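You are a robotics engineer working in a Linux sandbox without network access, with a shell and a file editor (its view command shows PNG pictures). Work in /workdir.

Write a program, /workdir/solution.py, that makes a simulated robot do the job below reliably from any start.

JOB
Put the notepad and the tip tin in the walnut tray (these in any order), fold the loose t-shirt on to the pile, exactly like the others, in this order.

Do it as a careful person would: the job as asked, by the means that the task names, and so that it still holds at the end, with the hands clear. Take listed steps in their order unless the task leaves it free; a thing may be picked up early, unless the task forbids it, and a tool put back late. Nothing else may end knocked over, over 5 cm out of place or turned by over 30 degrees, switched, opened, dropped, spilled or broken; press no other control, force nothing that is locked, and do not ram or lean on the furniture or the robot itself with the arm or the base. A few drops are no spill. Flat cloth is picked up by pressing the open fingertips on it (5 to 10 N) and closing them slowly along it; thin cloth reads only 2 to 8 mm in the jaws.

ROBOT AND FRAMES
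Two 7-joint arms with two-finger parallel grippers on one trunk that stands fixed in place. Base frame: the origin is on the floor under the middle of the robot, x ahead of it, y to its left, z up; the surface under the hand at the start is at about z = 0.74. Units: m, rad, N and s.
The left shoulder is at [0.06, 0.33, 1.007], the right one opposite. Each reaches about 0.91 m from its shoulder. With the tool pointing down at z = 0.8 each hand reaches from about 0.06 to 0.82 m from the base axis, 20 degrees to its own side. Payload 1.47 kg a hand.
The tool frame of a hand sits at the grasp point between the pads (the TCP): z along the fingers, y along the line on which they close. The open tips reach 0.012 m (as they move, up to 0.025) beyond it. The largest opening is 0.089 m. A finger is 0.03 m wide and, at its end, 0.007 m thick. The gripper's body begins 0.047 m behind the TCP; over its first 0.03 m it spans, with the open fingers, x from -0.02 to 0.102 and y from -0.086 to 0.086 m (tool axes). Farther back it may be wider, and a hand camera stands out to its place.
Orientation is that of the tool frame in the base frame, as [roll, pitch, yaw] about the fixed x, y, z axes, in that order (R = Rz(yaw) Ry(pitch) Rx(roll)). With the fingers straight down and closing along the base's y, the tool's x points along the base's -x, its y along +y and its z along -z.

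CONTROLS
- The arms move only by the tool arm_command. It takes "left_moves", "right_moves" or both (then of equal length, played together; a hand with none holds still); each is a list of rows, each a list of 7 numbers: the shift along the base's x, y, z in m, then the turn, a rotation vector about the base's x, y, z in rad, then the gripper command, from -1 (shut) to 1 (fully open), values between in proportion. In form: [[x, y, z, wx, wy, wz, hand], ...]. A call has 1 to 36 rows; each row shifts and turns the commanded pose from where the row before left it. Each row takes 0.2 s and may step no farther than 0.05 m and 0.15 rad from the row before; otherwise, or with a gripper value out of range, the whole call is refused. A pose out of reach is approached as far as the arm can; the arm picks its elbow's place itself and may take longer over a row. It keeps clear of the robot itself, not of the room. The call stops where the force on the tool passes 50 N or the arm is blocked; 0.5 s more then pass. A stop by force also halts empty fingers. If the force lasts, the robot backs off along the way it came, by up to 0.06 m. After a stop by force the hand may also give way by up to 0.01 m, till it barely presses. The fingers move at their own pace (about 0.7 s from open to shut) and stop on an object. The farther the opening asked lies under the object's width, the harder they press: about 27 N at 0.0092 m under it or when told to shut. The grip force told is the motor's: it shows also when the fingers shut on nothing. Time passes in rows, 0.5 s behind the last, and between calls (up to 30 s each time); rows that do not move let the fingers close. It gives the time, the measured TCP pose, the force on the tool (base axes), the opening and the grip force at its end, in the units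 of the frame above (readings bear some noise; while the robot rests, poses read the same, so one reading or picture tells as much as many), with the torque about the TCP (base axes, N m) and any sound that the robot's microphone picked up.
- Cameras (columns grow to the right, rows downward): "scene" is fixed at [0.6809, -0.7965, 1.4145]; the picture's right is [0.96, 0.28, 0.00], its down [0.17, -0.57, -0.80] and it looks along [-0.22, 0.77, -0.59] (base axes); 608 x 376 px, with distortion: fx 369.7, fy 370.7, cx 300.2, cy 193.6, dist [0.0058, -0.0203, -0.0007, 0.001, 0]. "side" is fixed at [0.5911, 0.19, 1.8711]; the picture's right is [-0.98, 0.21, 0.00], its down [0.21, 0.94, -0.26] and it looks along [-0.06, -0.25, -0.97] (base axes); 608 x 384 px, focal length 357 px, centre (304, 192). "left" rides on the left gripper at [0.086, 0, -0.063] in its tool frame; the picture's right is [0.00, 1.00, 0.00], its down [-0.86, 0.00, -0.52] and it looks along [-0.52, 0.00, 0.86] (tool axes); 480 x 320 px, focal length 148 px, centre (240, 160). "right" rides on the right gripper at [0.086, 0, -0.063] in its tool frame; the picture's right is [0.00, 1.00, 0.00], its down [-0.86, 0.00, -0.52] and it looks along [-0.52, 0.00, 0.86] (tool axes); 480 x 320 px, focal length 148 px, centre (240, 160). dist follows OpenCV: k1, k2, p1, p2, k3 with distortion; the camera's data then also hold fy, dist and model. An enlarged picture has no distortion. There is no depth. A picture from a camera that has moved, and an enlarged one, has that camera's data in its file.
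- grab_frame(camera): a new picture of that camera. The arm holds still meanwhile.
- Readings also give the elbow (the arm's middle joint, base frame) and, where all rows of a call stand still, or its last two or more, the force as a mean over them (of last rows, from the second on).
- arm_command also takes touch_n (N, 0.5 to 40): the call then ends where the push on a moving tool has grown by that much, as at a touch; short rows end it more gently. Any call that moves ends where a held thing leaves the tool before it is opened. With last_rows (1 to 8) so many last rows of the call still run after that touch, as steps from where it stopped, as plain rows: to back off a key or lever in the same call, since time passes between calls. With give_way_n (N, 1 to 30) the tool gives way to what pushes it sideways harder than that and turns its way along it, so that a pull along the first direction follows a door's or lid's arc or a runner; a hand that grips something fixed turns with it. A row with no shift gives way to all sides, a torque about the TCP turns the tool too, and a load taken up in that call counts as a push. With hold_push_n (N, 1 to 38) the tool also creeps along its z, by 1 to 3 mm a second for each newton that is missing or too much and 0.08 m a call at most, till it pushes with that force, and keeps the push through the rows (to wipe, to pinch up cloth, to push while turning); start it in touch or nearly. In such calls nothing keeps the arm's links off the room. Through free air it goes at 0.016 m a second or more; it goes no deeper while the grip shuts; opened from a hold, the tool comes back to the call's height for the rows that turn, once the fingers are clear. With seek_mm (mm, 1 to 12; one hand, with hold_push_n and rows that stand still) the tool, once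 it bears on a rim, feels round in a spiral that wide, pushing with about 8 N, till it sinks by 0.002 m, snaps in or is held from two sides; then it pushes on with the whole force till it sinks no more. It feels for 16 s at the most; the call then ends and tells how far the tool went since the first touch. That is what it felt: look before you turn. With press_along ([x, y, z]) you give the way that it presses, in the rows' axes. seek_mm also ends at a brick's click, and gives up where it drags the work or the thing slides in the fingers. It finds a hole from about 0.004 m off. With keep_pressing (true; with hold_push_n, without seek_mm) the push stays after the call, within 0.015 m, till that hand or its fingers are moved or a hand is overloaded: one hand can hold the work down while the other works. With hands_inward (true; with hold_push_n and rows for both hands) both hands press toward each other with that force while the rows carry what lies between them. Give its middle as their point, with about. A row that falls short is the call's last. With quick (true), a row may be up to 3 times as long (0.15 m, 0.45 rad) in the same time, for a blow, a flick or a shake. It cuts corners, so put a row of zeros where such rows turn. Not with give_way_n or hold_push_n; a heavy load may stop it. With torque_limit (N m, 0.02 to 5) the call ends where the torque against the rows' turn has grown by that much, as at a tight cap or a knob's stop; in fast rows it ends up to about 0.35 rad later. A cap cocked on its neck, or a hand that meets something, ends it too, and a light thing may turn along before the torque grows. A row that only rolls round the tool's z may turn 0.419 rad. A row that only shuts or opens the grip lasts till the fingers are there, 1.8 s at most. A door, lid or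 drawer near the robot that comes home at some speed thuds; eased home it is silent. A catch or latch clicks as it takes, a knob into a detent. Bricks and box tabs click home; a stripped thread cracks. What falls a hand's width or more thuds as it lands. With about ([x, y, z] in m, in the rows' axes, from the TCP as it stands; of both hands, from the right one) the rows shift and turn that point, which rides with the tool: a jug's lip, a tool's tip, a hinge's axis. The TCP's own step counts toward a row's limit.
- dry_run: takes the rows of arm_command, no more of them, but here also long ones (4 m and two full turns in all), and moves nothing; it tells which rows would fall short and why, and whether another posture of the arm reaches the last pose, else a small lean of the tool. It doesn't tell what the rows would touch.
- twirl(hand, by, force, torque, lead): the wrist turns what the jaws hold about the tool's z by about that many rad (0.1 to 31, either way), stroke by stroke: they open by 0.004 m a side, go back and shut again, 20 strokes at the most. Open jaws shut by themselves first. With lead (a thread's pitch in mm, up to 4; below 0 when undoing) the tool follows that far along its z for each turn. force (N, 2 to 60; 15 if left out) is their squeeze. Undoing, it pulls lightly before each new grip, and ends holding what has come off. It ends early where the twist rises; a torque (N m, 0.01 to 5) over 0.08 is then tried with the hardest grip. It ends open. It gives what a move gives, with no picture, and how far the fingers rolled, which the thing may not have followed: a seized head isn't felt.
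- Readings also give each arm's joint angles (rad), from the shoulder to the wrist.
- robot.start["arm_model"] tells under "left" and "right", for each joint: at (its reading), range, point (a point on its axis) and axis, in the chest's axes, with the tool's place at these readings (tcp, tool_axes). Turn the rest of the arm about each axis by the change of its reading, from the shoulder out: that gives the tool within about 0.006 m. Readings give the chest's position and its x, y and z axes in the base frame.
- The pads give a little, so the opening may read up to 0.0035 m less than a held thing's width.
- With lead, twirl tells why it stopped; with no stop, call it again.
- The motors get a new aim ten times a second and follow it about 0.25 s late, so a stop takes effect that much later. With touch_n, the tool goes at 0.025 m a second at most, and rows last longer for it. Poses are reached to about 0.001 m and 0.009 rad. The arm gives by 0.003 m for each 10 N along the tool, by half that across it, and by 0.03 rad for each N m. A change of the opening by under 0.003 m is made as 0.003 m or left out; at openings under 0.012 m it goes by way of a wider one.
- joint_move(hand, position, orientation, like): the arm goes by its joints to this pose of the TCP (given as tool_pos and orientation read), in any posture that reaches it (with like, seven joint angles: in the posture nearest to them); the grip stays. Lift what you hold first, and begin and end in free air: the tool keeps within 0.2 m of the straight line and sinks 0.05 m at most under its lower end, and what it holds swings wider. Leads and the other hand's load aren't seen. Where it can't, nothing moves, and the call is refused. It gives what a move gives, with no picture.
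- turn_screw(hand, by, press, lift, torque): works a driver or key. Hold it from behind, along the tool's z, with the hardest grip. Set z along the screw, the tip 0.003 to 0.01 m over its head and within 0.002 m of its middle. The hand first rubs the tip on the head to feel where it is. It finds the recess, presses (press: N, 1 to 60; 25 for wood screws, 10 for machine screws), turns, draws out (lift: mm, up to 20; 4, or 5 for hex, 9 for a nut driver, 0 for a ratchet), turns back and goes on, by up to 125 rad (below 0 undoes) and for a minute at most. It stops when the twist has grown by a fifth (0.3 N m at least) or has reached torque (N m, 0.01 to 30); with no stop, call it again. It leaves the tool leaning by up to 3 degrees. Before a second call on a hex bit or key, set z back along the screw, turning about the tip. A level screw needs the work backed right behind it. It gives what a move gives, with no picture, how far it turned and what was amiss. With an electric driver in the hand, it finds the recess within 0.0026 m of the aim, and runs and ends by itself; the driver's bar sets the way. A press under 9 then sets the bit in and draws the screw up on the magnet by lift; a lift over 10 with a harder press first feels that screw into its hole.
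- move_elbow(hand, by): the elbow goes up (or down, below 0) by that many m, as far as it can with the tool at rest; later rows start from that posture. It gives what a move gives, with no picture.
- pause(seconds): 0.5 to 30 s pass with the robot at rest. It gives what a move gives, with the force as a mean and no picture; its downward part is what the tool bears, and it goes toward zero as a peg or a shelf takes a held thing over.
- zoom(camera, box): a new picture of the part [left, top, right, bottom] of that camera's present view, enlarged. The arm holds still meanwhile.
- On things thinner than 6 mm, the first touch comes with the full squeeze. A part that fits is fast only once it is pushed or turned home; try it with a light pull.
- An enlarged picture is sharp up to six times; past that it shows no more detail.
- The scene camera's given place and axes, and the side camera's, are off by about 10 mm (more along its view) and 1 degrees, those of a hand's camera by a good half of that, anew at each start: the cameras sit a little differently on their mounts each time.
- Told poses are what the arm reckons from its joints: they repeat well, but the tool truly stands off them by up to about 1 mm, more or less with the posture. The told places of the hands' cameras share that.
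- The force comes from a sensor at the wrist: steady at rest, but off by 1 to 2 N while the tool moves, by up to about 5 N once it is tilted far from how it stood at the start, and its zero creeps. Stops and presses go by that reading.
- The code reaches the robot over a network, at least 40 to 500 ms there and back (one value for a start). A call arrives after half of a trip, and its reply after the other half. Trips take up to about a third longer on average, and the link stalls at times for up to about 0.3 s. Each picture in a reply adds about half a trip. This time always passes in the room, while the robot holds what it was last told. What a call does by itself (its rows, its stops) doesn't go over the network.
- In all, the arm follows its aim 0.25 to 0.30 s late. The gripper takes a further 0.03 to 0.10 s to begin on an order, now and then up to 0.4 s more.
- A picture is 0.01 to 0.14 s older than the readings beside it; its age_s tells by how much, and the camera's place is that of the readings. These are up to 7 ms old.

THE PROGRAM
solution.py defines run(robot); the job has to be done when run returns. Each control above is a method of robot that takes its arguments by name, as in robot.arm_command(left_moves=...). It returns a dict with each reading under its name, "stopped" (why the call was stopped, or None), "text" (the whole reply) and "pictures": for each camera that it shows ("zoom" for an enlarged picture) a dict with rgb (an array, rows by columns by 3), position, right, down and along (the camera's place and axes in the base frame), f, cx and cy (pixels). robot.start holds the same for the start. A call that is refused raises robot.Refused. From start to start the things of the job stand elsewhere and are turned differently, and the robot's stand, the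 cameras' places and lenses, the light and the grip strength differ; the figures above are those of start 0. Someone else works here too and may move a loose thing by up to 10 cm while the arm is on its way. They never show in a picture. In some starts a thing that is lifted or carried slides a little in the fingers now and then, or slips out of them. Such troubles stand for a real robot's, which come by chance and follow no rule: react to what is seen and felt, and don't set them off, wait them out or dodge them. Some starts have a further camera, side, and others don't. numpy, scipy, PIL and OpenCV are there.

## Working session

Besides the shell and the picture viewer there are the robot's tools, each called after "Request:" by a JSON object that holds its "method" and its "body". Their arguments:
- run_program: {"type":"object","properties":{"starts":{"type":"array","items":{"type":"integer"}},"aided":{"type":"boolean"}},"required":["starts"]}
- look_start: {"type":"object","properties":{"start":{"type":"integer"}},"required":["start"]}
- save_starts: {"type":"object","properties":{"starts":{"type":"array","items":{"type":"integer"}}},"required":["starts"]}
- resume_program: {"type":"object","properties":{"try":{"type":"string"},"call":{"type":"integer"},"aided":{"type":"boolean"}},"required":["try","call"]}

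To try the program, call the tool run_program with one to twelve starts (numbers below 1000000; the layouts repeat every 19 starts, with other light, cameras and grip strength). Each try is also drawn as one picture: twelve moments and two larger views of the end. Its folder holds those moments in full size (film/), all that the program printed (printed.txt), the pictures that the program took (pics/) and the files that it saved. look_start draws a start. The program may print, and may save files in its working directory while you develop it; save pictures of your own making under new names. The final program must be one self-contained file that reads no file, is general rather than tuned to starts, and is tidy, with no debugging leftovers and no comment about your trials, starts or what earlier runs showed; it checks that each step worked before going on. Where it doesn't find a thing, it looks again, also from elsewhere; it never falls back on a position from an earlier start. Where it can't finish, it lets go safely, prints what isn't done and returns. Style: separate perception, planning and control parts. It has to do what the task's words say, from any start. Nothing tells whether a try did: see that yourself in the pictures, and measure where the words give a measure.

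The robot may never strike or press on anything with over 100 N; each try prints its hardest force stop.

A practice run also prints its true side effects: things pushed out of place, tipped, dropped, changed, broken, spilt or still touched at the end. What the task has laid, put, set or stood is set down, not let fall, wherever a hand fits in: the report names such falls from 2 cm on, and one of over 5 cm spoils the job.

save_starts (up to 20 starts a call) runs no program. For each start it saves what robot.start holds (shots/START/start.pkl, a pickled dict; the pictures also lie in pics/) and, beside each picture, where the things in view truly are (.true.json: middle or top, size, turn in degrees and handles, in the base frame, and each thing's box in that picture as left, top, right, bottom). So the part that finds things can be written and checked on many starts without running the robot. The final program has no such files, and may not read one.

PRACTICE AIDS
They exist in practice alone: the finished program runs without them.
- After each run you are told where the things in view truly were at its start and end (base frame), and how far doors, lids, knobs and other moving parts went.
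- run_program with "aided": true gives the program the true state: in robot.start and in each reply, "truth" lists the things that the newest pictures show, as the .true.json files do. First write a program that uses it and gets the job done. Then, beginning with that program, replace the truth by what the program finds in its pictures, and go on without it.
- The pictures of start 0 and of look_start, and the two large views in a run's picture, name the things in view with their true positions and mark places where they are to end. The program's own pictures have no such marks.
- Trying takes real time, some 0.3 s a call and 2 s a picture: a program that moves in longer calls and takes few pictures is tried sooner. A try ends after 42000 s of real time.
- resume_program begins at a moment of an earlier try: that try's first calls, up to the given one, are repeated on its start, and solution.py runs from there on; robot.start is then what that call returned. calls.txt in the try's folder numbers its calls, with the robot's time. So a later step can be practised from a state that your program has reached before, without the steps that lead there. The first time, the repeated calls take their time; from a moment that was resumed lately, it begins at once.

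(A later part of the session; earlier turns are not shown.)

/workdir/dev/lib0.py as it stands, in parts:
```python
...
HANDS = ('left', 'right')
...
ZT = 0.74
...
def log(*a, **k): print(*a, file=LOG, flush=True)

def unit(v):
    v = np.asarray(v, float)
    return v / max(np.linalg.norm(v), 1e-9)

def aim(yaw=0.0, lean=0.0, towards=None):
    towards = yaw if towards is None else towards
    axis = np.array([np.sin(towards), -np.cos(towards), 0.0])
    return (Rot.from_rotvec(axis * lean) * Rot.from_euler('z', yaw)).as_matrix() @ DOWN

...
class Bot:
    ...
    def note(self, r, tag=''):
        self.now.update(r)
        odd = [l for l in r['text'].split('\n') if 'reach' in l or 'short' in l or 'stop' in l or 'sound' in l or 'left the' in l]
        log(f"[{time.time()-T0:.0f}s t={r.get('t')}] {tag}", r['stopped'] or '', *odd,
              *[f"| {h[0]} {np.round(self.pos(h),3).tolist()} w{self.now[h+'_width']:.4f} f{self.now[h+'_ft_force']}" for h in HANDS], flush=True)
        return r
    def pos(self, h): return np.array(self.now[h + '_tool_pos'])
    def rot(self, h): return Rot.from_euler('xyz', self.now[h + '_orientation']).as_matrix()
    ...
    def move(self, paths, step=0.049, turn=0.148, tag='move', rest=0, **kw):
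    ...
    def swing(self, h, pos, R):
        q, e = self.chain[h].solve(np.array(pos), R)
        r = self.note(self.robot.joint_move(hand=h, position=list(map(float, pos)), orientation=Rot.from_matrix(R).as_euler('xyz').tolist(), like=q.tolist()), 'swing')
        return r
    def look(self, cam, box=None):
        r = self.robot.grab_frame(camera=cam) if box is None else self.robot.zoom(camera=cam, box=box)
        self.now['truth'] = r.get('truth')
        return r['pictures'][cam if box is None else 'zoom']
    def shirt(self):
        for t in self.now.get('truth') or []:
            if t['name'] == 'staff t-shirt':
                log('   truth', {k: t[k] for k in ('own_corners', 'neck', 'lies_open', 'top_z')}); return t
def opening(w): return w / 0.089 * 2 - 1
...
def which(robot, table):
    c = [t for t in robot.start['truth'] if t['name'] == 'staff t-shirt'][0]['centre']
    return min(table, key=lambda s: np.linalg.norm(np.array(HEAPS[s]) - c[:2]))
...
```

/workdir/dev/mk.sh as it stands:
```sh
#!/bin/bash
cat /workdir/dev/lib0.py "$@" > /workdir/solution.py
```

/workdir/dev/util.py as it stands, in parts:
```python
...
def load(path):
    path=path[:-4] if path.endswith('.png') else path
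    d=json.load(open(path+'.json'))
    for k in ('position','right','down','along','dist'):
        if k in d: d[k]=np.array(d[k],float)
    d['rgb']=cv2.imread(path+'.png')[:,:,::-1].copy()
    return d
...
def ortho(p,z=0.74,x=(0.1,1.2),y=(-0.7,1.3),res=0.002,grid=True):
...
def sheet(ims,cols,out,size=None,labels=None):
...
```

View /workdir/tmp/a.png

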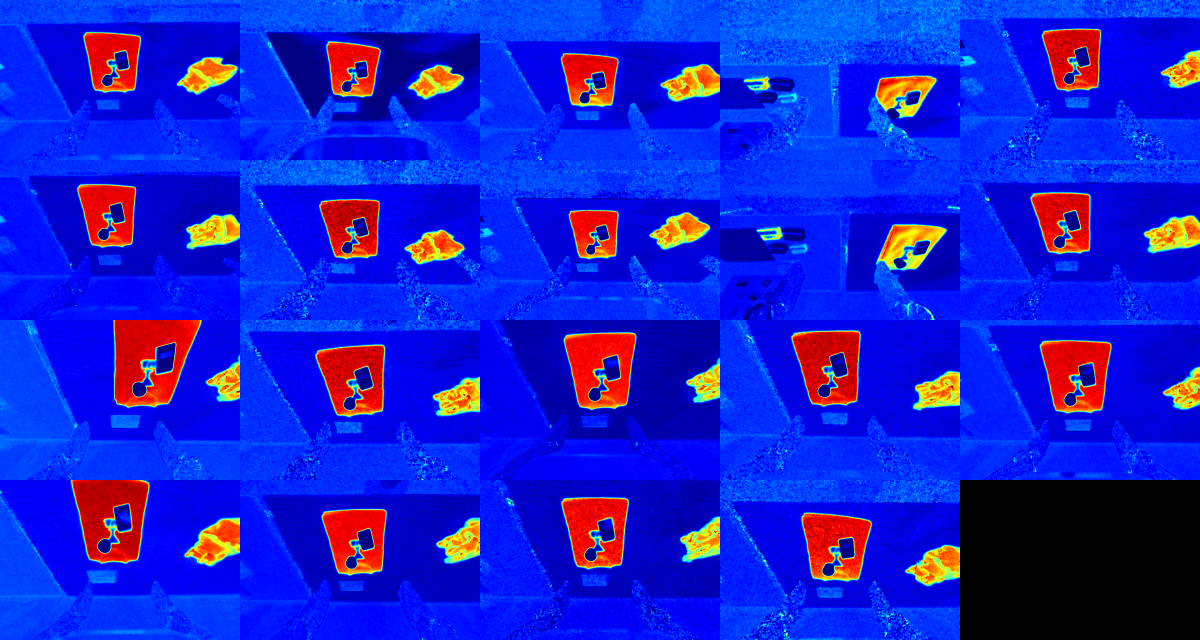

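```bash
cd /workdir; cat >> dev/lib0.py <<'EOF'

RES = 0.002
XS = np.arange(1.2, 0.1, -RES); YS = np.arange(1.25, -0.65, -RES)
GX, GY = np.meshgrid(XS, YS, indexing='ij')
def project(p, P):
    q = np.asarray(P, float) - p['position']
    x, y, z = q @ p['right'], q @ p['down'], q @ p['along']
    z = np.where(z > 1e-3, z, 1e-9)
    return np.stack([p['cx'] + p['f'] * x / z, p['cy'] + p['f'] * y / z], -1)
def top_view(p, z=ZT):
    uv = np.clip(project(p, np.stack([GX, GY, np.full_like(GX, z)], -1)), -10, 5000).astype(np.float32) - 0.5
    return cv2.remap(p['rgb'], uv[..., 0], uv[..., 1], cv2.INTER_LINEAR)
def redness(rgb):
    im = cv2.GaussianBlur(rgb.astype(np.float32), (0, 0), 1.0) + 6
    r, g, b = im[..., 0], im[..., 1], im[..., 2]
    return (r - g) / (r + g) - (g - b) / (g + b)
def cloth(top, ymin=-9):
    m = ((redness(top) > 0.13) & (GY > ymin)).astype(np.uint8)
    m = cv2.morphologyEx(m, cv2.MORPH_OPEN, np.ones((3, 3)))
    n, lab, st, _ = cv2.connectedComponentsWithStats(m)
    return lab == 1 + np.argmax(st[1:, 4])
def save(name, rgb): cv2.imwrite(name + '.png', np.ascontiguousarray(rgb[:, :, ::-1]))
def reach_lean(h, p, margin=0.02):
    s = np.array([0.06, 0.33 if h == 'left' else -0.33, 1.007])
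    d = np.array(p) - s; r = np.hypot(*d[:2]); az = np.arctan2(d[1], d[0])
    best = None
    for t in np.arange(0, 2.3, 0.05):
        w = np.hypot(r - 0.247 * np.sin(t) - 0.076 * np.cos(t), d[2] + 0.247 * np.cos(t) - 0.076 * np.sin(t))
        if w < 0.649 - margin: return az, t
        if best is None or w < best[0]: best = (w, t)
    log('unreachable', h, p, best)
    return az, best[1]
def pose(h, p, yaw=0.0, margin=0.03):
    az, t = reach_lean(h, p, margin)
    return (np.array(p, float), aim(yaw, t, az))
def pinch(b, ws, F=7, n=5):
    b.note(b.robot.arm_command(**{h + '_moves': [[0, 0, 0, 0, 0, 0, opening(w)]] + [[0, 0, 0, 0, 0, 0, float(g)] for g in np.linspace(opening(w), -1, n + 1)[1:]] for h, w in ws.items()}, hold_push_n=F), 'pinch')
    for h in ws: b.grip[h] = -1
EOF
cat > dev/e3.py <<'EOF'
def first(b, robot):
    T = {t['name']: t for t in robot.start['truth']}
    sh = T['staff t-shirt']
    c = np.array(sh['centre']); k = np.array(sh['own_corners'][1])
    yp = T['notepad']['centre'][1] + 0.11
    x0 = T['walnut tray'].get('top', T['walnut tray'].get('centre'))[0] - 0.53
    d = unit((k - c)[:2]); a = np.arctan2(d[1], d[0])
    p = k[:2] - d * 0.02
    b.swing('right', [x0 + 0.2, yp - 0.15, 1.1], aim(0.5, 0.3))
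    b.swing('left', [*p, 0.9], aim(a))
    b.move({'left': [([*p, 0.88], None, opening(0.05)), ([*p, 0.772],)]})
    pinch(b, {'left': 0.05})
    x = x0 + 0.18
    yt = yp + 0.1
    b.move({'left': [([*p, 0.85],), pose('left', [x, yt + 0.05, 1.3]), pose('left', [x, yt, 1.62])]}, step=0.08, turn=0.25)
    b.move({'left': [pose('left', [x, yt, 1.55]), pose('left', [x, yt + 0.62, 0.98])]})
    top = top_view(b.look('right'), 0.75); b.shirt()
    m = cloth(top, yp + 0.03); save('t1', top)
    ymin = GY[m].min(); e = m & (GY < ymin + 0.035)
    p = np.array([GX[e].mean(), ymin + 0.025]); log('tip', p)
    az, t = reach_lean('right', [*p, 0.765])
    R = aim(az if t > 0 else np.pi / 2, t)
    b.move({'right': [([*p, 0.84], R, opening(0.06))]}, step=0.12, turn=0.4)
    b.move({'right': [([*p, 0.772],)]})
    pinch(b, {'right': 0.06})
    return x0, yp

def run(robot):
    b = Bot(robot)
    V = {0: ('out', 0.05), 1: ('in', 0.05), 7: ('out', 0.1), 9: ('in', 0.1), 4: ('out', 0.035), 11: ('in', 0.14)}
    s = which(robot, V); mode, step = V[s]; log(s, V[s])
    x0, yp = first(b, robot)
    yr = yp + 0.05
    xa, xb = (x0 + 0.05, x0 + 0.5) if mode == 'out' else (x0 + 0.48, x0 + 0.03)
    L = 0.70
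    b.move({'right': [(b.pos('right') + [0, 0, 0.06],), pose('right', [xa, yr, 1.28], np.pi / 2)], 'left': [(None,), pose('left', [xa, yr + L, 1.28], -np.pi / 2)]}, step=0.07, turn=0.25)
    b.shirt()
    f0 = b.now['left_ft_force'][1]
    b.move({'left': [pose('left', [xa, yr + 0.86, 1.28], -np.pi / 2)]}, touch_n=3.0, step=0.005, tag='stretch')
    L = b.pos('left')[1] - b.pos('right')[1] - 0.01
    b.look('scene'); b.shirt()
    b.move({'right': [pose('right', [xb, yr, 0.80], np.pi / 2)], 'left': [pose('left', [xb, yr + L, 0.80], -np.pi / 2)]}, step=step, turn=0.3 if step > 0.05 else 0.148)
    b.move({'right': [(None, None, opening(0.05))], 'left': [(None, None, opening(0.05))]})
    b.move({'right': [(b.pos('right') + [0, 0, 0.1],), ([0.4, -0.3, 1.2], aim(0.5, 0.3), 1)], 'left': [(b.pos('left') + [0, 0, 0.1],), ([x0 + 0.2, yr + 0.4, 1.28], aim(0, 0.45), 1)]}, step=0.12, turn=0.4)
    save('t2', top_view(b.look('left'), 0.745)); b.shirt()
EOF
dev/mk.sh dev/e3.py
```

```text
(no output)
```

Request:
{"method": "run_program", "body": {"starts": [0,1,7,9,4,11], "aided": true}}

```text
start 0: the program ran to its end; ended at 54 s after 17 calls; force stops 0; side effects: none; picture: runs/005_start0/film.png
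truly, at the start (base frame, m): notepad middle [0.392, -0.128, 0.787], turned -78.0 degrees; walnut tray top [0.76, -0.24, 0.744], turned -90.0 degrees; tip tin middle [0.499, -0.213, 0.797], turned -92.0 degrees; staff t-shirt middle [0.502, 0.355, 0.784], its own corners (two of the hem, then the upper outer ends) [[0.535, 0.293, 0.741], [0.464, 0.491, 0.748], [0.542, 0.425, 0.741], [0.545, 0.385, 0.741]], the middle of its top edge [0.548, 0.444, 0.741], 14% lying open; folded red t-shirt middle [0.45, -0.175, 0.769], turned -91.0 degrees; folded red t-shirt middle [0.456, -0.185, 0.749], turned -94.0 degrees
truly, at the end (base frame, m): notepad middle [0.392, -0.128, 0.787], turned -78.0 degrees; walnut tray top [0.76, -0.24, 0.744], turned -90.0 degrees; tip tin middle [0.499, -0.213, 0.797], turned -92.0 degrees; staff t-shirt middle [0.377, 0.846, 0.737], its own corners (two of the hem, then the upper outer ends) [[0.348, 0.856, 0.772], [0.725, 0.948, 0.729], [0.418, 0.888, 0.741], [0.22, 0.749, 0.557]], the middle of its top edge [0.366, 0.623, 0.742], 30% lying open; folded red t-shirt middle [0.45, -0.175, 0.769], turned -91.0 degrees

start 1: the program ran to its end; ended at 50 s after 17 calls; force stops 0; side effects: none; picture: runs/005_start1/film.png
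truly, at the start (base frame, m): notepad middle [0.454, -0.257, 0.787], turned -81.0 degrees; walnut tray top [0.81, -0.39, 0.744], turned -90.0 degrees; tip tin middle [0.556, -0.347, 0.797], turned -95.0 degrees; staff t-shirt middle [0.551, 0.187, 0.784], its own corners (two of the hem, then the upper outer ends) [[0.576, 0.122, 0.741], [0.532, 0.328, 0.748], [0.601, 0.251, 0.741], [0.598, 0.212, 0.741]], the middle of its top edge [0.609, 0.269, 0.741], 14% lying open; folded red t-shirt middle [0.509, -0.306, 0.769], turned -94.0 degrees; folded red t-shirt middle [0.514, -0.32, 0.749], turned -97.0 degrees
truly, at the end (base frame, m): notepad middle [0.454, -0.257, 0.787], turned -81.0 degrees; walnut tray top [0.81, -0.39, 0.744], turned -90.0 degrees; tip tin middle [0.556, -0.347, 0.797], turned -95.0 degrees; staff t-shirt middle [0.416, 0.299, 0.747], its own corners (two of the hem, then the upper outer ends) [[0.566, 0.372, 0.742], [0.277, 0.645, 0.757], [0.691, 0.456, 0.744], [0.274, -0.074, 0.752]], the middle of its top edge [0.57, 0.103, 0.742], 57% lying open; folded red t-shirt middle [0.509, -0.306, 0.769], turned -94.0 degrees

start 7: the program ran to its end; ended at 53 s after 17 calls; force stops 0; side effects: none; picture: runs/005_start7/film.png
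truly, at the start (base frame, m): notepad middle [0.454, -0.162, 0.787], turned -74.0 degrees; walnut tray top [0.81, -0.29, 0.744], turned -90.0 degrees; tip tin middle [0.566, -0.238, 0.797], turned -88.0 degrees; staff t-shirt middle [0.454, 0.269, 0.784], its own corners (two of the hem, then the upper outer ends) [[0.465, 0.201, 0.741], [0.464, 0.41, 0.748], [0.516, 0.322, 0.741], [0.505, 0.284, 0.741]], the middle of its top edge [0.527, 0.338, 0.741], 14% lying open; folded red t-shirt middle [0.515, -0.204, 0.769], turned -87.0 degrees; folded red t-shirt middle [0.52, -0.209, 0.749], turned -89.0 degrees
truly, at the end (base frame, m): notepad middle [0.454, -0.162, 0.787], turned -74.0 degrees; walnut tray top [0.81, -0.29, 0.744], turned -90.0 degrees; tip tin middle [0.566, -0.238, 0.797], turned -88.0 degrees; staff t-shirt middle [0.691, 0.379, 0.748], its own corners (two of the hem, then the upper outer ends) [[0.806, 0.407, 0.771], [0.668, 0.645, 0.764], [0.425, 0.559, 0.742], [0.794, 0.017, 0.753]], the middle of its top edge [0.529, 0.192, 0.742], 56% lying open

start 9: the program ran to its end; ended at 46 s after 17 calls; force stops 0; side effects: none; picture: runs/005_start9/film.png
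truly, at the start (base frame, m): notepad middle [0.387, -0.168, 0.787], turned -75.0 degrees; walnut tray top [0.76, -0.24, 0.744], turned -90.0 degrees; tip tin middle [0.498, -0.246, 0.797], turned -89.0 degrees; staff t-shirt middle [0.471, 0.375, 0.784], its own corners (two of the hem, then the upper outer ends) [[0.462, 0.306, 0.741], [0.52, 0.507, 0.748], [0.545, 0.408, 0.741], [0.524, 0.374, 0.741]], the middle of its top edge [0.561, 0.42, 0.741], 14% lying open; folded red t-shirt middle [0.448, -0.211, 0.769], turned -88.0 degrees; folded red t-shirt middle [0.453, -0.217, 0.749], turned -90.0 degrees
truly, at the end (base frame, m): notepad middle [0.387, -0.168, 0.787], turned -75.0 degrees; walnut tray top [0.76, -0.24, 0.744], turned -90.0 degrees; tip tin middle [0.498, -0.246, 0.797], turned -89.0 degrees; staff t-shirt middle [0.362, 0.366, 0.748], its own corners (two of the hem, then the upper outer ends) [[0.311, 0.328, 0.755], [0.259, 0.736, 0.751], [0.662, 0.543, 0.746], [0.239, -0.013, 0.762]], the middle of its top edge [0.552, 0.184, 0.742], 63% lying open; folded red t-shirt middle [0.448, -0.211, 0.769], turned -88.0 degrees

start 4: the program ran to its end; ended at 52 s after 17 calls; force stops 0; side effects: none; picture: runs/005_start4/film.png
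truly, at the start (base frame, m): notepad middle [0.443, -0.253, 0.787], turned -73.0 degrees; walnut tray top [0.81, -0.29, 0.744], turned -90.0 degrees; tip tin middle [0.556, -0.327, 0.797], turned -87.0 degrees; staff t-shirt middle [0.512, 0.356, 0.784], its own corners (two of the hem, then the upper outer ends) [[0.523, 0.287, 0.741], [0.521, 0.497, 0.748], [0.574, 0.409, 0.741], [0.563, 0.371, 0.741]], the middle of its top edge [0.585, 0.425, 0.741], 14% lying open; folded red t-shirt middle [0.505, -0.294, 0.769], turned -86.0 degrees; folded red t-shirt middle [0.51, -0.298, 0.749], turned -89.0 degrees
truly, at the end (base frame, m): notepad middle [0.443, -0.253, 0.787], turned -73.0 degrees; walnut tray top [0.81, -0.29, 0.744], turned -90.0 degrees; tip tin middle [0.556, -0.327, 0.797], turned -87.0 degrees; staff t-shirt middle [0.685, 0.303, 0.747], its own corners (two of the hem, then the upper outer ends) [[0.512, 0.372, 0.746], [0.678, 0.679, 0.746], [0.456, 0.463, 0.741], [0.763, -0.053, 0.763]], the middle of its top edge [0.546, 0.103, 0.742], 56% lying open; folded red t-shirt middle [0.505, -0.294, 0.769], turned -86.0 degrees

start 11: the program ran to its end; ended at 46 s after 17 calls; force stops 0; side effects: none; picture: runs/005_start11/film.png
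truly, at the start (base frame, m): notepad middle [0.396, -0.236, 0.787], turned -71.0 degrees; walnut tray top [0.76, -0.34, 0.744], turned -90.0 degrees; tip tin middle [0.513, -0.306, 0.797], turned -85.0 degrees; staff t-shirt middle [0.5, 0.273, 0.784], its own corners (two of the hem, then the upper outer ends) [[0.494, 0.204, 0.741], [0.545, 0.407, 0.748], [0.573, 0.309, 0.741], [0.553, 0.275, 0.741]], the middle of its top edge [0.588, 0.322, 0.741], 14% lying open; folded red t-shirt middle [0.46, -0.275, 0.769], turned -84.0 degrees; folded red t-shirt middle [0.464, -0.276, 0.749], turned -86.0 degrees
truly, at the end (base frame, m): notepad middle [0.396, -0.236, 0.787], turned -71.0 degrees; walnut tray top [0.76, -0.34, 0.744], turned -90.0 degrees; tip tin middle [0.513, -0.306, 0.797], turned -85.0 degrees; staff t-shirt middle [0.357, 0.266, 0.747], its own corners (two of the hem, then the upper outer ends) [[0.553, 0.375, 0.744], [0.242, 0.617, 0.779], [0.618, 0.389, 0.746], [0.304, -0.083, 0.745]], the middle of its top edge [0.459, 0.044, 0.742], 52% lying open; folded red t-shirt middle [0.46, -0.275, 0.769], turned -84.0 degrees
```

```bash
cd /workdir; cat runs/005_start0/log.txt | cut -c1-250; for s in 1 7 9 4 11; do grep -E "stretch|unreach|short" runs/005_start$s/log.txt | sed 's/stopped in.*got |/STOP/' | cut -c1-250; done;  python3 -c "
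import sys; sys.path.insert(0,'dev')
from util import *
f=[cv2.imread(f'runs/005_start{s}/t2.png')[50:,100:750] for s in (0,1,7,9,4,11)]
sheet(f,3,'tmp/a.png',(560,430))
"
```

```text
0 ('out', 0.05)
[2s t=3.4] swing  | l [0.426, 0.181, 1.029] w0.0887 f[-0.1, 0.2, -0.2] | r [0.43, -0.168, 1.1] w0.0887 f[-0.3, -0.1, 0.0]
[5s t=9.0] swing  | l [0.469, 0.472, 0.9] w0.0887 f[0.1, 0.2, 0.1] | r [0.43, -0.168, 1.1] w0.0887 f[0.1, 0.0, 0.2]
[16s t=10.5] move  | l [0.47, 0.472, 0.772] w0.0499 f[0.0, 0.1, 0.3] | r [0.43, -0.168, 1.1] w0.0887 f[0.1, 0.1, 0.2]
[135s t=18.4] pinch  | l [0.471, 0.472, 0.768] w0.0029 f[-0.8, -0.1, 7.3] | r [0.43, -0.168, 1.1] w0.0887 f[0.0, 0.2, 0.2]
[188s t=22.3] move  | l [0.409, 0.082, 1.616] w0.0023 f[1.3, -0.3, -1.7] | r [0.43, -0.168, 1.1] w0.0887 f[0.1, 0.0, 0.2]
[241s t=27.1] move  | l [0.409, 0.701, 0.98] w0.0023 f[0.2, -0.3, -0.6] | r [0.43, -0.168, 1.1] w0.0887 f[0.0, 0.1, 0.1]
   truth {'own_corners': [[0.403, 0.328, 0.788], [0.425, 0.701, 0.965], [0.461, 0.365, 0.741], [0.286, 0.122, 0.741]], 'neck': [0.472, 0.09, 0.762], 'lies_open': 0.3, 'top_z': 0.968}
tip [0.39735536 0.101     ]
[269s t=29.6] move  | l [0.41, 0.701, 0.98] w0.0023 f[0.2, -0.2, -0.3] | r [0.398, 0.1, 0.841] w0.0600 f[-0.1, 0.2, 0.0]
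[288s t=31.4] move  | l [0.41, 0.701, 0.98] w0.0023 f[0.1, -0.3, -0.3] | r [0.397, 0.102, 0.771] w0.0600 f[0.0, 0.2, 0.2]
[320s t=34.3] pinch  | l [0.409, 0.701, 0.98] w0.0023 f[0.1, -0.2, -0.4] | r [0.399, 0.103, 0.766] w0.0000 f[0.8, 0.0, 6.0]
[344s t=36.8] move  | l [0.28, 0.732, 1.28] w0.0023 f[0.2, 0.2, -1.0] | r [0.277, 0.031, 1.276] w0.0000 f[-0.3, 0.1, 0.3]
   truth {'own_corners': [[0.298, 0.655, 0.826], [0.281, 0.718, 1.263], [0.363, 0.749, 0.741], [0.253, 0.393, 0.741]], 'neck': [0.445, 0.494, 0.757], 'lies_open': 0.22, 'top_z': 1.269}
[419s t=44.0] stretch  | l [0.28, 0.893, 1.28] w0.0023 f[-0.3, 0.6, -0.9] | r [0.278, 0.031, 1.275] w0.0000 f[0.0, 0.1, -0.1]
   truth {'own_corners': [[0.28, 0.818, 0.83], [0.283, 0.886, 1.259], [0.368, 0.891, 0.741], [0.235, 0.647, 0.598]], 'neck': [0.374, 0.622, 0.745], 'lies_open': 0.2, 'top_z': 1.273}
unreachable left [0.73, np.float64(0.884), 0.8] (np.float64(0.6352764906059173), np.float64(1.05))
[475s t=48.5] move  | l [0.73, 0.885, 0.8] w0.0023 f[-0.8, 0.6, -0.7] | r [0.73, 0.034, 0.802] w0.0000 f[0.3, 0.3, 0.1]
[495s t=50.5] move  | l [0.73, 0.885, 0.8] w0.0496 f[-0.1, 0.6, -0.5] | r [0.729, 0.033, 0.8] w0.0496 f[-0.4, 0.1, 0.2]
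[501s t=54.0] move  | l [0.43, 0.433, 1.28] w0.0884 f[0.3, 0.3, 0.1] | r [0.402, -0.3, 1.2] w0.0887 f[0.0, 0.2, 0.0]
   truth {'own_corners': [[0.348, 0.856, 0.772], [0.725, 0.948, 0.729], [0.418, 0.888, 0.741], [0.22, 0.749, 0.557]], 'neck': [0.366, 0.623, 0.742], 'lies_open': 0.3, 'top_z': 0.808}
[468s t=41.2] stretch STOP l [0.761, 0.66, 1.28] w0.0030 f[0.1, -3.4, -1.1] | r [0.758, -0.096, 1.276] w0.0049 f[0.0, 3.1, -0.5]
[494s t=43.9] stretch STOP l [0.33, 0.742, 1.28] w0.0019 f[-0.2, -3.3, -0.7] | r [0.33, -0.003, 1.275] w0.0064 f[-0.1, 3.7, -1.0]
[458s t=39.3] stretch STOP l [0.712, 0.736, 1.279] w0.0031 f[0.8, -3.8, -0.5] | r [0.707, -0.005, 1.274] w0.0044 f[0.2, 3.6, -1.0]
[440s t=41.3] stretch STOP l [0.331, 0.679, 1.279] w0.0040 f[-0.2, -2.8, -0.5] | r [0.328, -0.093, 1.275] w0.0044 f[0.0, 3.4, -0.9]
[427s t=38.1] stretch STOP l [0.715, 0.652, 1.283] w0.0033 f[-0.2, -5.1, -0.4] | r [0.707, -0.071, 1.277] w0.0039 f[0.1, 5.6, -1.1]
```

View /workdir/tmp/a.png

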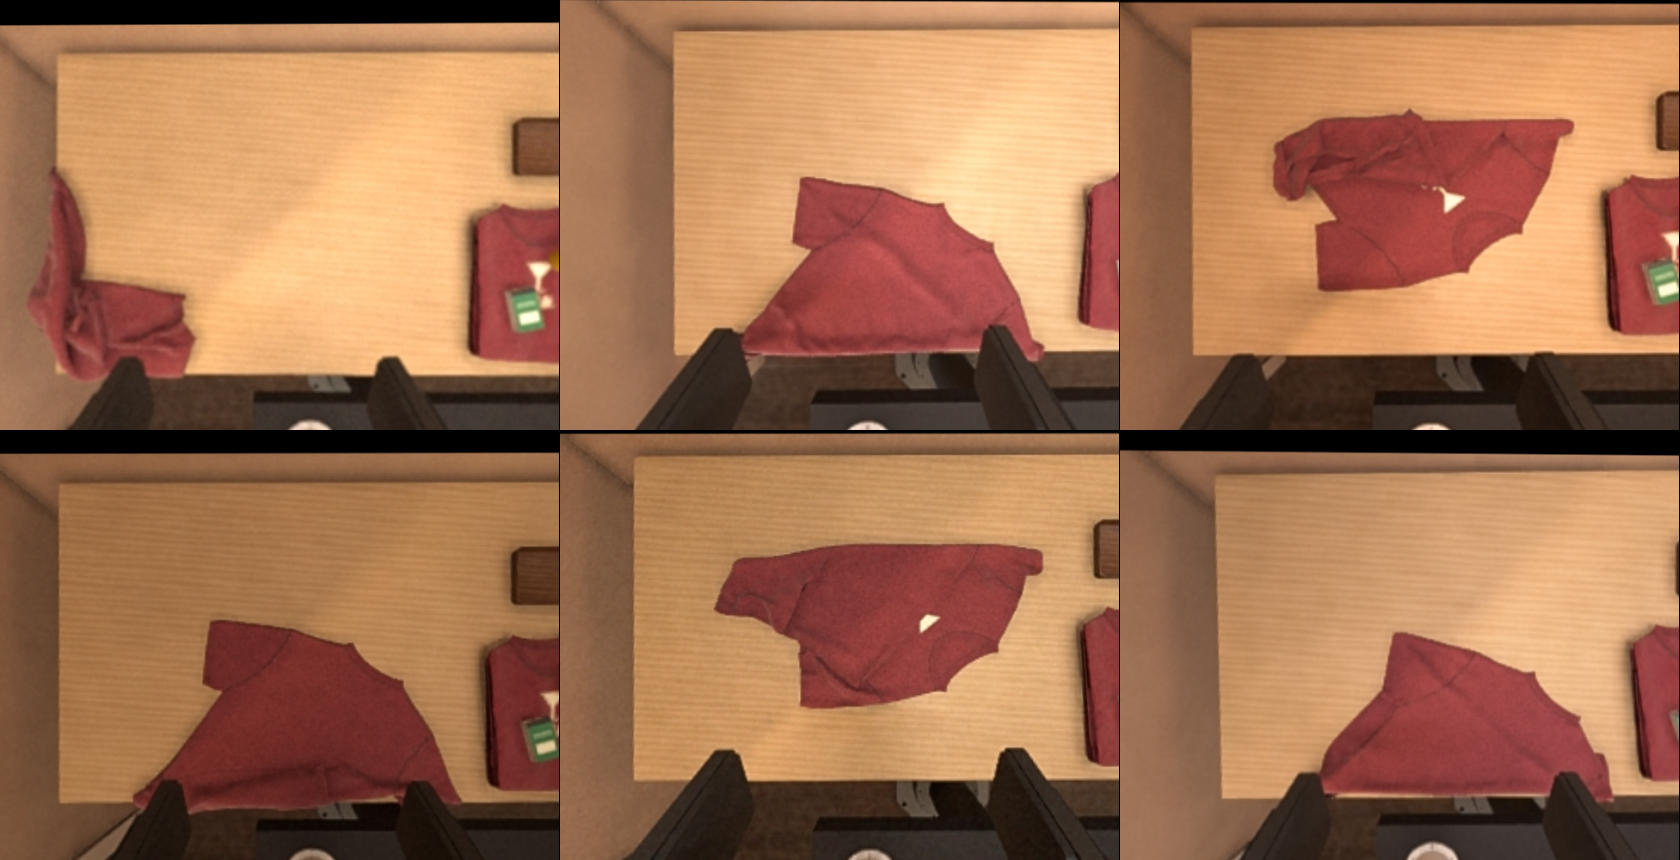

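```bash
cd /workdir; tail -6 runs/005_start7/log.txt | cut -c1-220; python3 -c "
import sys; sys.path.insert(0,'dev')
from util import *
a=ortho(load(sorted(glob.glob('runs/005_start9/pics/*left.png'))[-1]),0.744,(0.2,0.75),(-0.05,0.8),0.001)
f=[cv2.imread(f'runs/005_start{s}/t1.png')[150:500,250:680] for s in (0,1,7,9,4,11)]
sheet(f,3,'tmp/b.png',(283,275))
b=cv2.imread('tmp/b.png')
cv2.imwrite('tmp/a.png',np.hstack([a[:550],b[:550]]))
"
```

```text
[494s t=43.9] stretch stopped in row 11 (left hand): the force on the tool changed by as much as was asked; the commanded pose now lies on the row's line, as far along as the tool got stopped in row 11 (left hand): the f
   truth {'own_corners': [[0.354, 0.37, 1.252], [0.332, 0.729, 1.264], [0.325, 0.558, 0.856], [0.331, -0.012, 1.252]], 'neck': [0.339, 0.199, 0.975], 'lies_open': 0.17, 'top_z': 1.274}
[538s t=47.0] move  | l [0.781, 0.733, 0.802] w0.0019 f[-1.3, -1.2, 1.3] | r [0.78, -0.001, 0.806] w0.0064 f[-0.1, 2.8, 2.3]
[563s t=49.5] move  | l [0.78, 0.734, 0.799] w0.0496 f[-0.7, 0.7, 0.3] | r [0.779, -0.002, 0.799] w0.0499 f[-0.5, 0.0, 0.7]
[581s t=52.3] move  | l [0.481, 0.399, 1.281] w0.0883 f[-0.1, 0.1, 0.0] | r [0.4, -0.3, 1.2] w0.0890 f[-0.4, 0.0, 0.4]
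   truth {'own_corners': [[0.806, 0.407, 0.771], [0.668, 0.645, 0.764], [0.425, 0.559, 0.742], [0.794, 0.017, 0.753]], 'neck': [0.529, 0.192, 0.742], 'lies_open': 0.56, 'top_z': 0.792}
```

View /workdir/tmp/a.png

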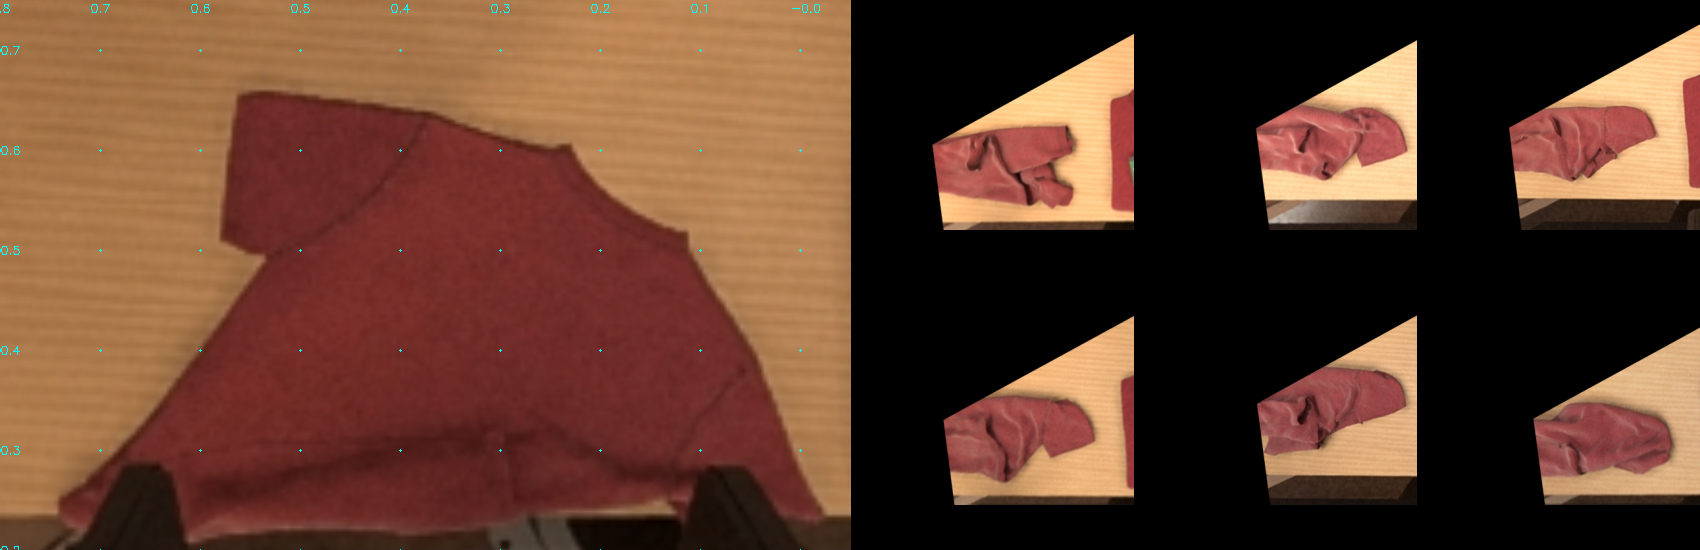

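```bash
cd /workdir; cat >> dev/lib0.py <<'EOF'
from scipy import ndimage
def cpose(h, p, margin=0.03, yaw=None):
    az, t = reach_lean(h, p, margin)
    return (np.array(p, float), aim(np.clip(az, -0.9, 0.9) if yaw is None else yaw, t, az))
def first(b, robot):
    T = {t['name']: t for t in robot.start['truth']}
    sh = T['staff t-shirt']
    c = np.array(sh['centre']); k = np.array(sh['own_corners'][1])
    yp = T['notepad']['centre'][1] + 0.11
    x0 = T['walnut tray'].get('top', T['walnut tray'].get('centre'))[0] - 0.53
    d = unit((k - c)[:2]); a = np.arctan2(d[1], d[0])
    p = k[:2] - d * 0.02
    b.swing('right', [x0 + 0.15, yp - 0.05, 1.1], aim(0.5, 0.35))
    b.swing('left', [*p, 0.9], aim(a))
    b.move({'left': [([*p, 0.88], None, opening(0.05)), ([*p, 0.769],)]})
    pinch(b, {'left': 0.05})
    x = x0 + 0.2
    yt = yp + 0.14
    b.move({'left': [([*p, 0.85],), cpose('left', [x, yt + 0.1, 1.3]), cpose('left', [x, yt + 0.05, 1.62]), cpose('left', [x, yt, 1.55])]}, step=0.08, turn=0.25)
    b.move({'left': [cpose('left', [x, yt + 0.58, 0.98])]})
    top = top_view(b.look('right'), 0.75); b.shirt()
    m = cloth(top, yp + 0.03); save('t1', top)
    inner = ndimage.distance_transform_edt(m) * RES > 0.018
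    i = np.argmin(np.where(inner, GY, 9)); p = np.array([GX.flat[i], GY.flat[i]]); log('tip', p)
    az, t = reach_lean('right', [*p, 0.765])
    R = aim(az if t > 0.2 else np.pi / 2, t, az)
    b.move({'right': [([*p, 0.84], R, opening(0.06))]}, step=0.12, turn=0.4)
    b.move({'right': [([*p, 0.769],)]})
    pinch(b, {'right': 0.06})
    return x0, yp
def stretch(b, more):
    l, r = b.pos('left'), b.pos('right'); d = unit(l - r)
    b.move({'left': [(l + d * more / 2,)], 'right': [(r - d * more / 2,)]}, touch_n=2.5, step=0.005, tag='stretch')
    L = np.linalg.norm(b.pos('left') - b.pos('right')); log('L', L)
    return L
def release(b, hands, w=0.06):
    b.move({h: [(None, None, opening(w))] for h in hands}, tag='open')
    b.move({h: [(b.pos(h) - b.rot(h)[:, 2] * 0.05 + [0, 0, 0.05],)] for h in hands}, tag='back')
def overview(b, x0, y, name):
    b.move({'right': [([0.4, -0.3, 1.15], aim(0.3, 0.3), 1)], 'left': [([x0 + 0.1, y, 1.28], aim(0, 0.5), 1)]}, step=0.14, turn=0.4)
    save(name, top_view(b.look('left', [80, 0, 400, 213]), 0.745)); return b.shirt()
def grab(b, pts, w=0.05, yaws={}, F=7, zc=0.769):
    Rs = {}
    for h, p in pts.items():
        az, t = reach_lean(h, [*p, 0.765], 0.015)
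        Rs[h] = aim(az if t > 0.15 or h not in yaws else yaws[h], t, az)
    b.move({h: [([*p, 0.86], Rs[h], opening(w))] for h, p in pts.items()}, step=0.12, turn=0.4)
    b.move({h: [([*p, zc],)] for h, p in pts.items()})
    pinch(b, {h: w for h in pts}, F)
EOF
cat > dev/e4.py <<'EOF'
def run(robot):
    b = Bot(robot)
    V = {0: 0.049, 1: 0.049, 7: 0.08, 9: 0.08, 4: 0.035, 11: 0.049, 5: 0.049, 13: 0.08, 16: 0.035, 10: 0.049}
    s = which(robot, V); step = V[s]; log(s, V[s]); turn = 0.3 if step > 0.05 else 0.148
    x0, yp = first(b, robot)
    yr = yp + 0.03
    xa, xb = x0 + 0.07, x0 + 0.44
    b.move({'right': [(b.pos('right') + [0, 0, 0.06],), cpose('right', [xa, yr, 1.25])], 'left': [(None,), cpose('left', [xa, yr + 0.71, 1.25])]}, step=0.07, turn=0.25)
    L = stretch(b, 0.14) - 0.015
    b.move({'right': [cpose('right', [xa, yr, 1.17]), cpose('right', [xb, yr, 0.80])], 'left': [cpose('left', [xa, yr + L, 1.17]), cpose('left', [xb, yr + L, 0.80])]}, step=step, turn=turn)
    release(b, ['right'])
    b.move({'right': [([x0 + 0.1, yr + 0.15, 1.2], aim(0.5, 0.5), 1)]}, step=0.14, turn=0.4)
    save('t2', top_view(b.look('right'), 0.745)); t = b.shirt()
    n, S = np.array(t['neck'][:2]), np.array(t['own_corners'][2][:2])
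    e = unit(S - n); o = np.array([e[1], -e[0]])
    p = n + e * 0.205 + o * -0.0
    grab(b, {'right': p})
    xa, xb = x0 + 0.05, min(x0 + 0.55, 0.8)
    yr = yp + 0.14
    b.move({'right': [(b.pos('right') + [0, 0, 0.06],), cpose('right', [xa + 0.1, yr, 1.38])], 'left': [(b.pos('left') + [0, 0, 0.06],), cpose('left', [xa + 0.1, yr + 0.48, 1.38])]}, step=0.07, turn=0.25)
    L = stretch(b, 0.14) - 0.01
    b.look('scene'); b.shirt()
    b.move({'right': [cpose('right', [xa, yr, 1.31]), cpose('right', [xb, yr, 0.80])], 'left': [cpose('left', [xa, yr + L, 1.31]), cpose('left', [xb, yr + L, 0.80])]}, step=step, turn=turn)
    release(b, HANDS)
    t = overview(b, x0, yr + 0.26, 't3')
    H, S = np.array(t['own_corners'][0][:2]), np.array(t['own_corners'][3][:2])
    c = np.array(t['centre'][:2])
    pl, pr = H + unit(c - H) * 0.03, S + unit(c - S) * 0.025
    pl[0] = max(pl[0], x0 + 0.02); pr[0] = max(pr[0], x0 + 0.02)
    grab(b, {'left': pl, 'right': pr})
    yr = yp + 0.17
    D = np.linalg.norm(pl - pr) - 0.04
    b.move({'right': [(b.pos('right') + [0, 0, 0.06],), cpose('right', [xa + 0.1, yr, 1.48])], 'left': [(b.pos('left') + [0, 0, 0.06],), cpose('left', [xa + 0.1, yr + D, 1.48])]}, step=0.07, turn=0.25)
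    L = stretch(b, 0.14) - 0.01
    b.look('scene'); b.shirt()
    xa = x0 - 0.02; xb = min(x0 + 0.62, 0.84)
    b.move({'right': [cpose('right', [xa, yr, 1.42]), cpose('right', [xb, yr, 0.80])], 'left': [cpose('left', [xa, yr + L, 1.42]), cpose('left', [xb, yr + L, 0.80])]}, step=step, turn=turn)
    release(b, HANDS)
    t = overview(b, x0, yr + 0.22, 't4')
EOF
dev/mk.sh dev/e4.py
```

```text
(no output)
```

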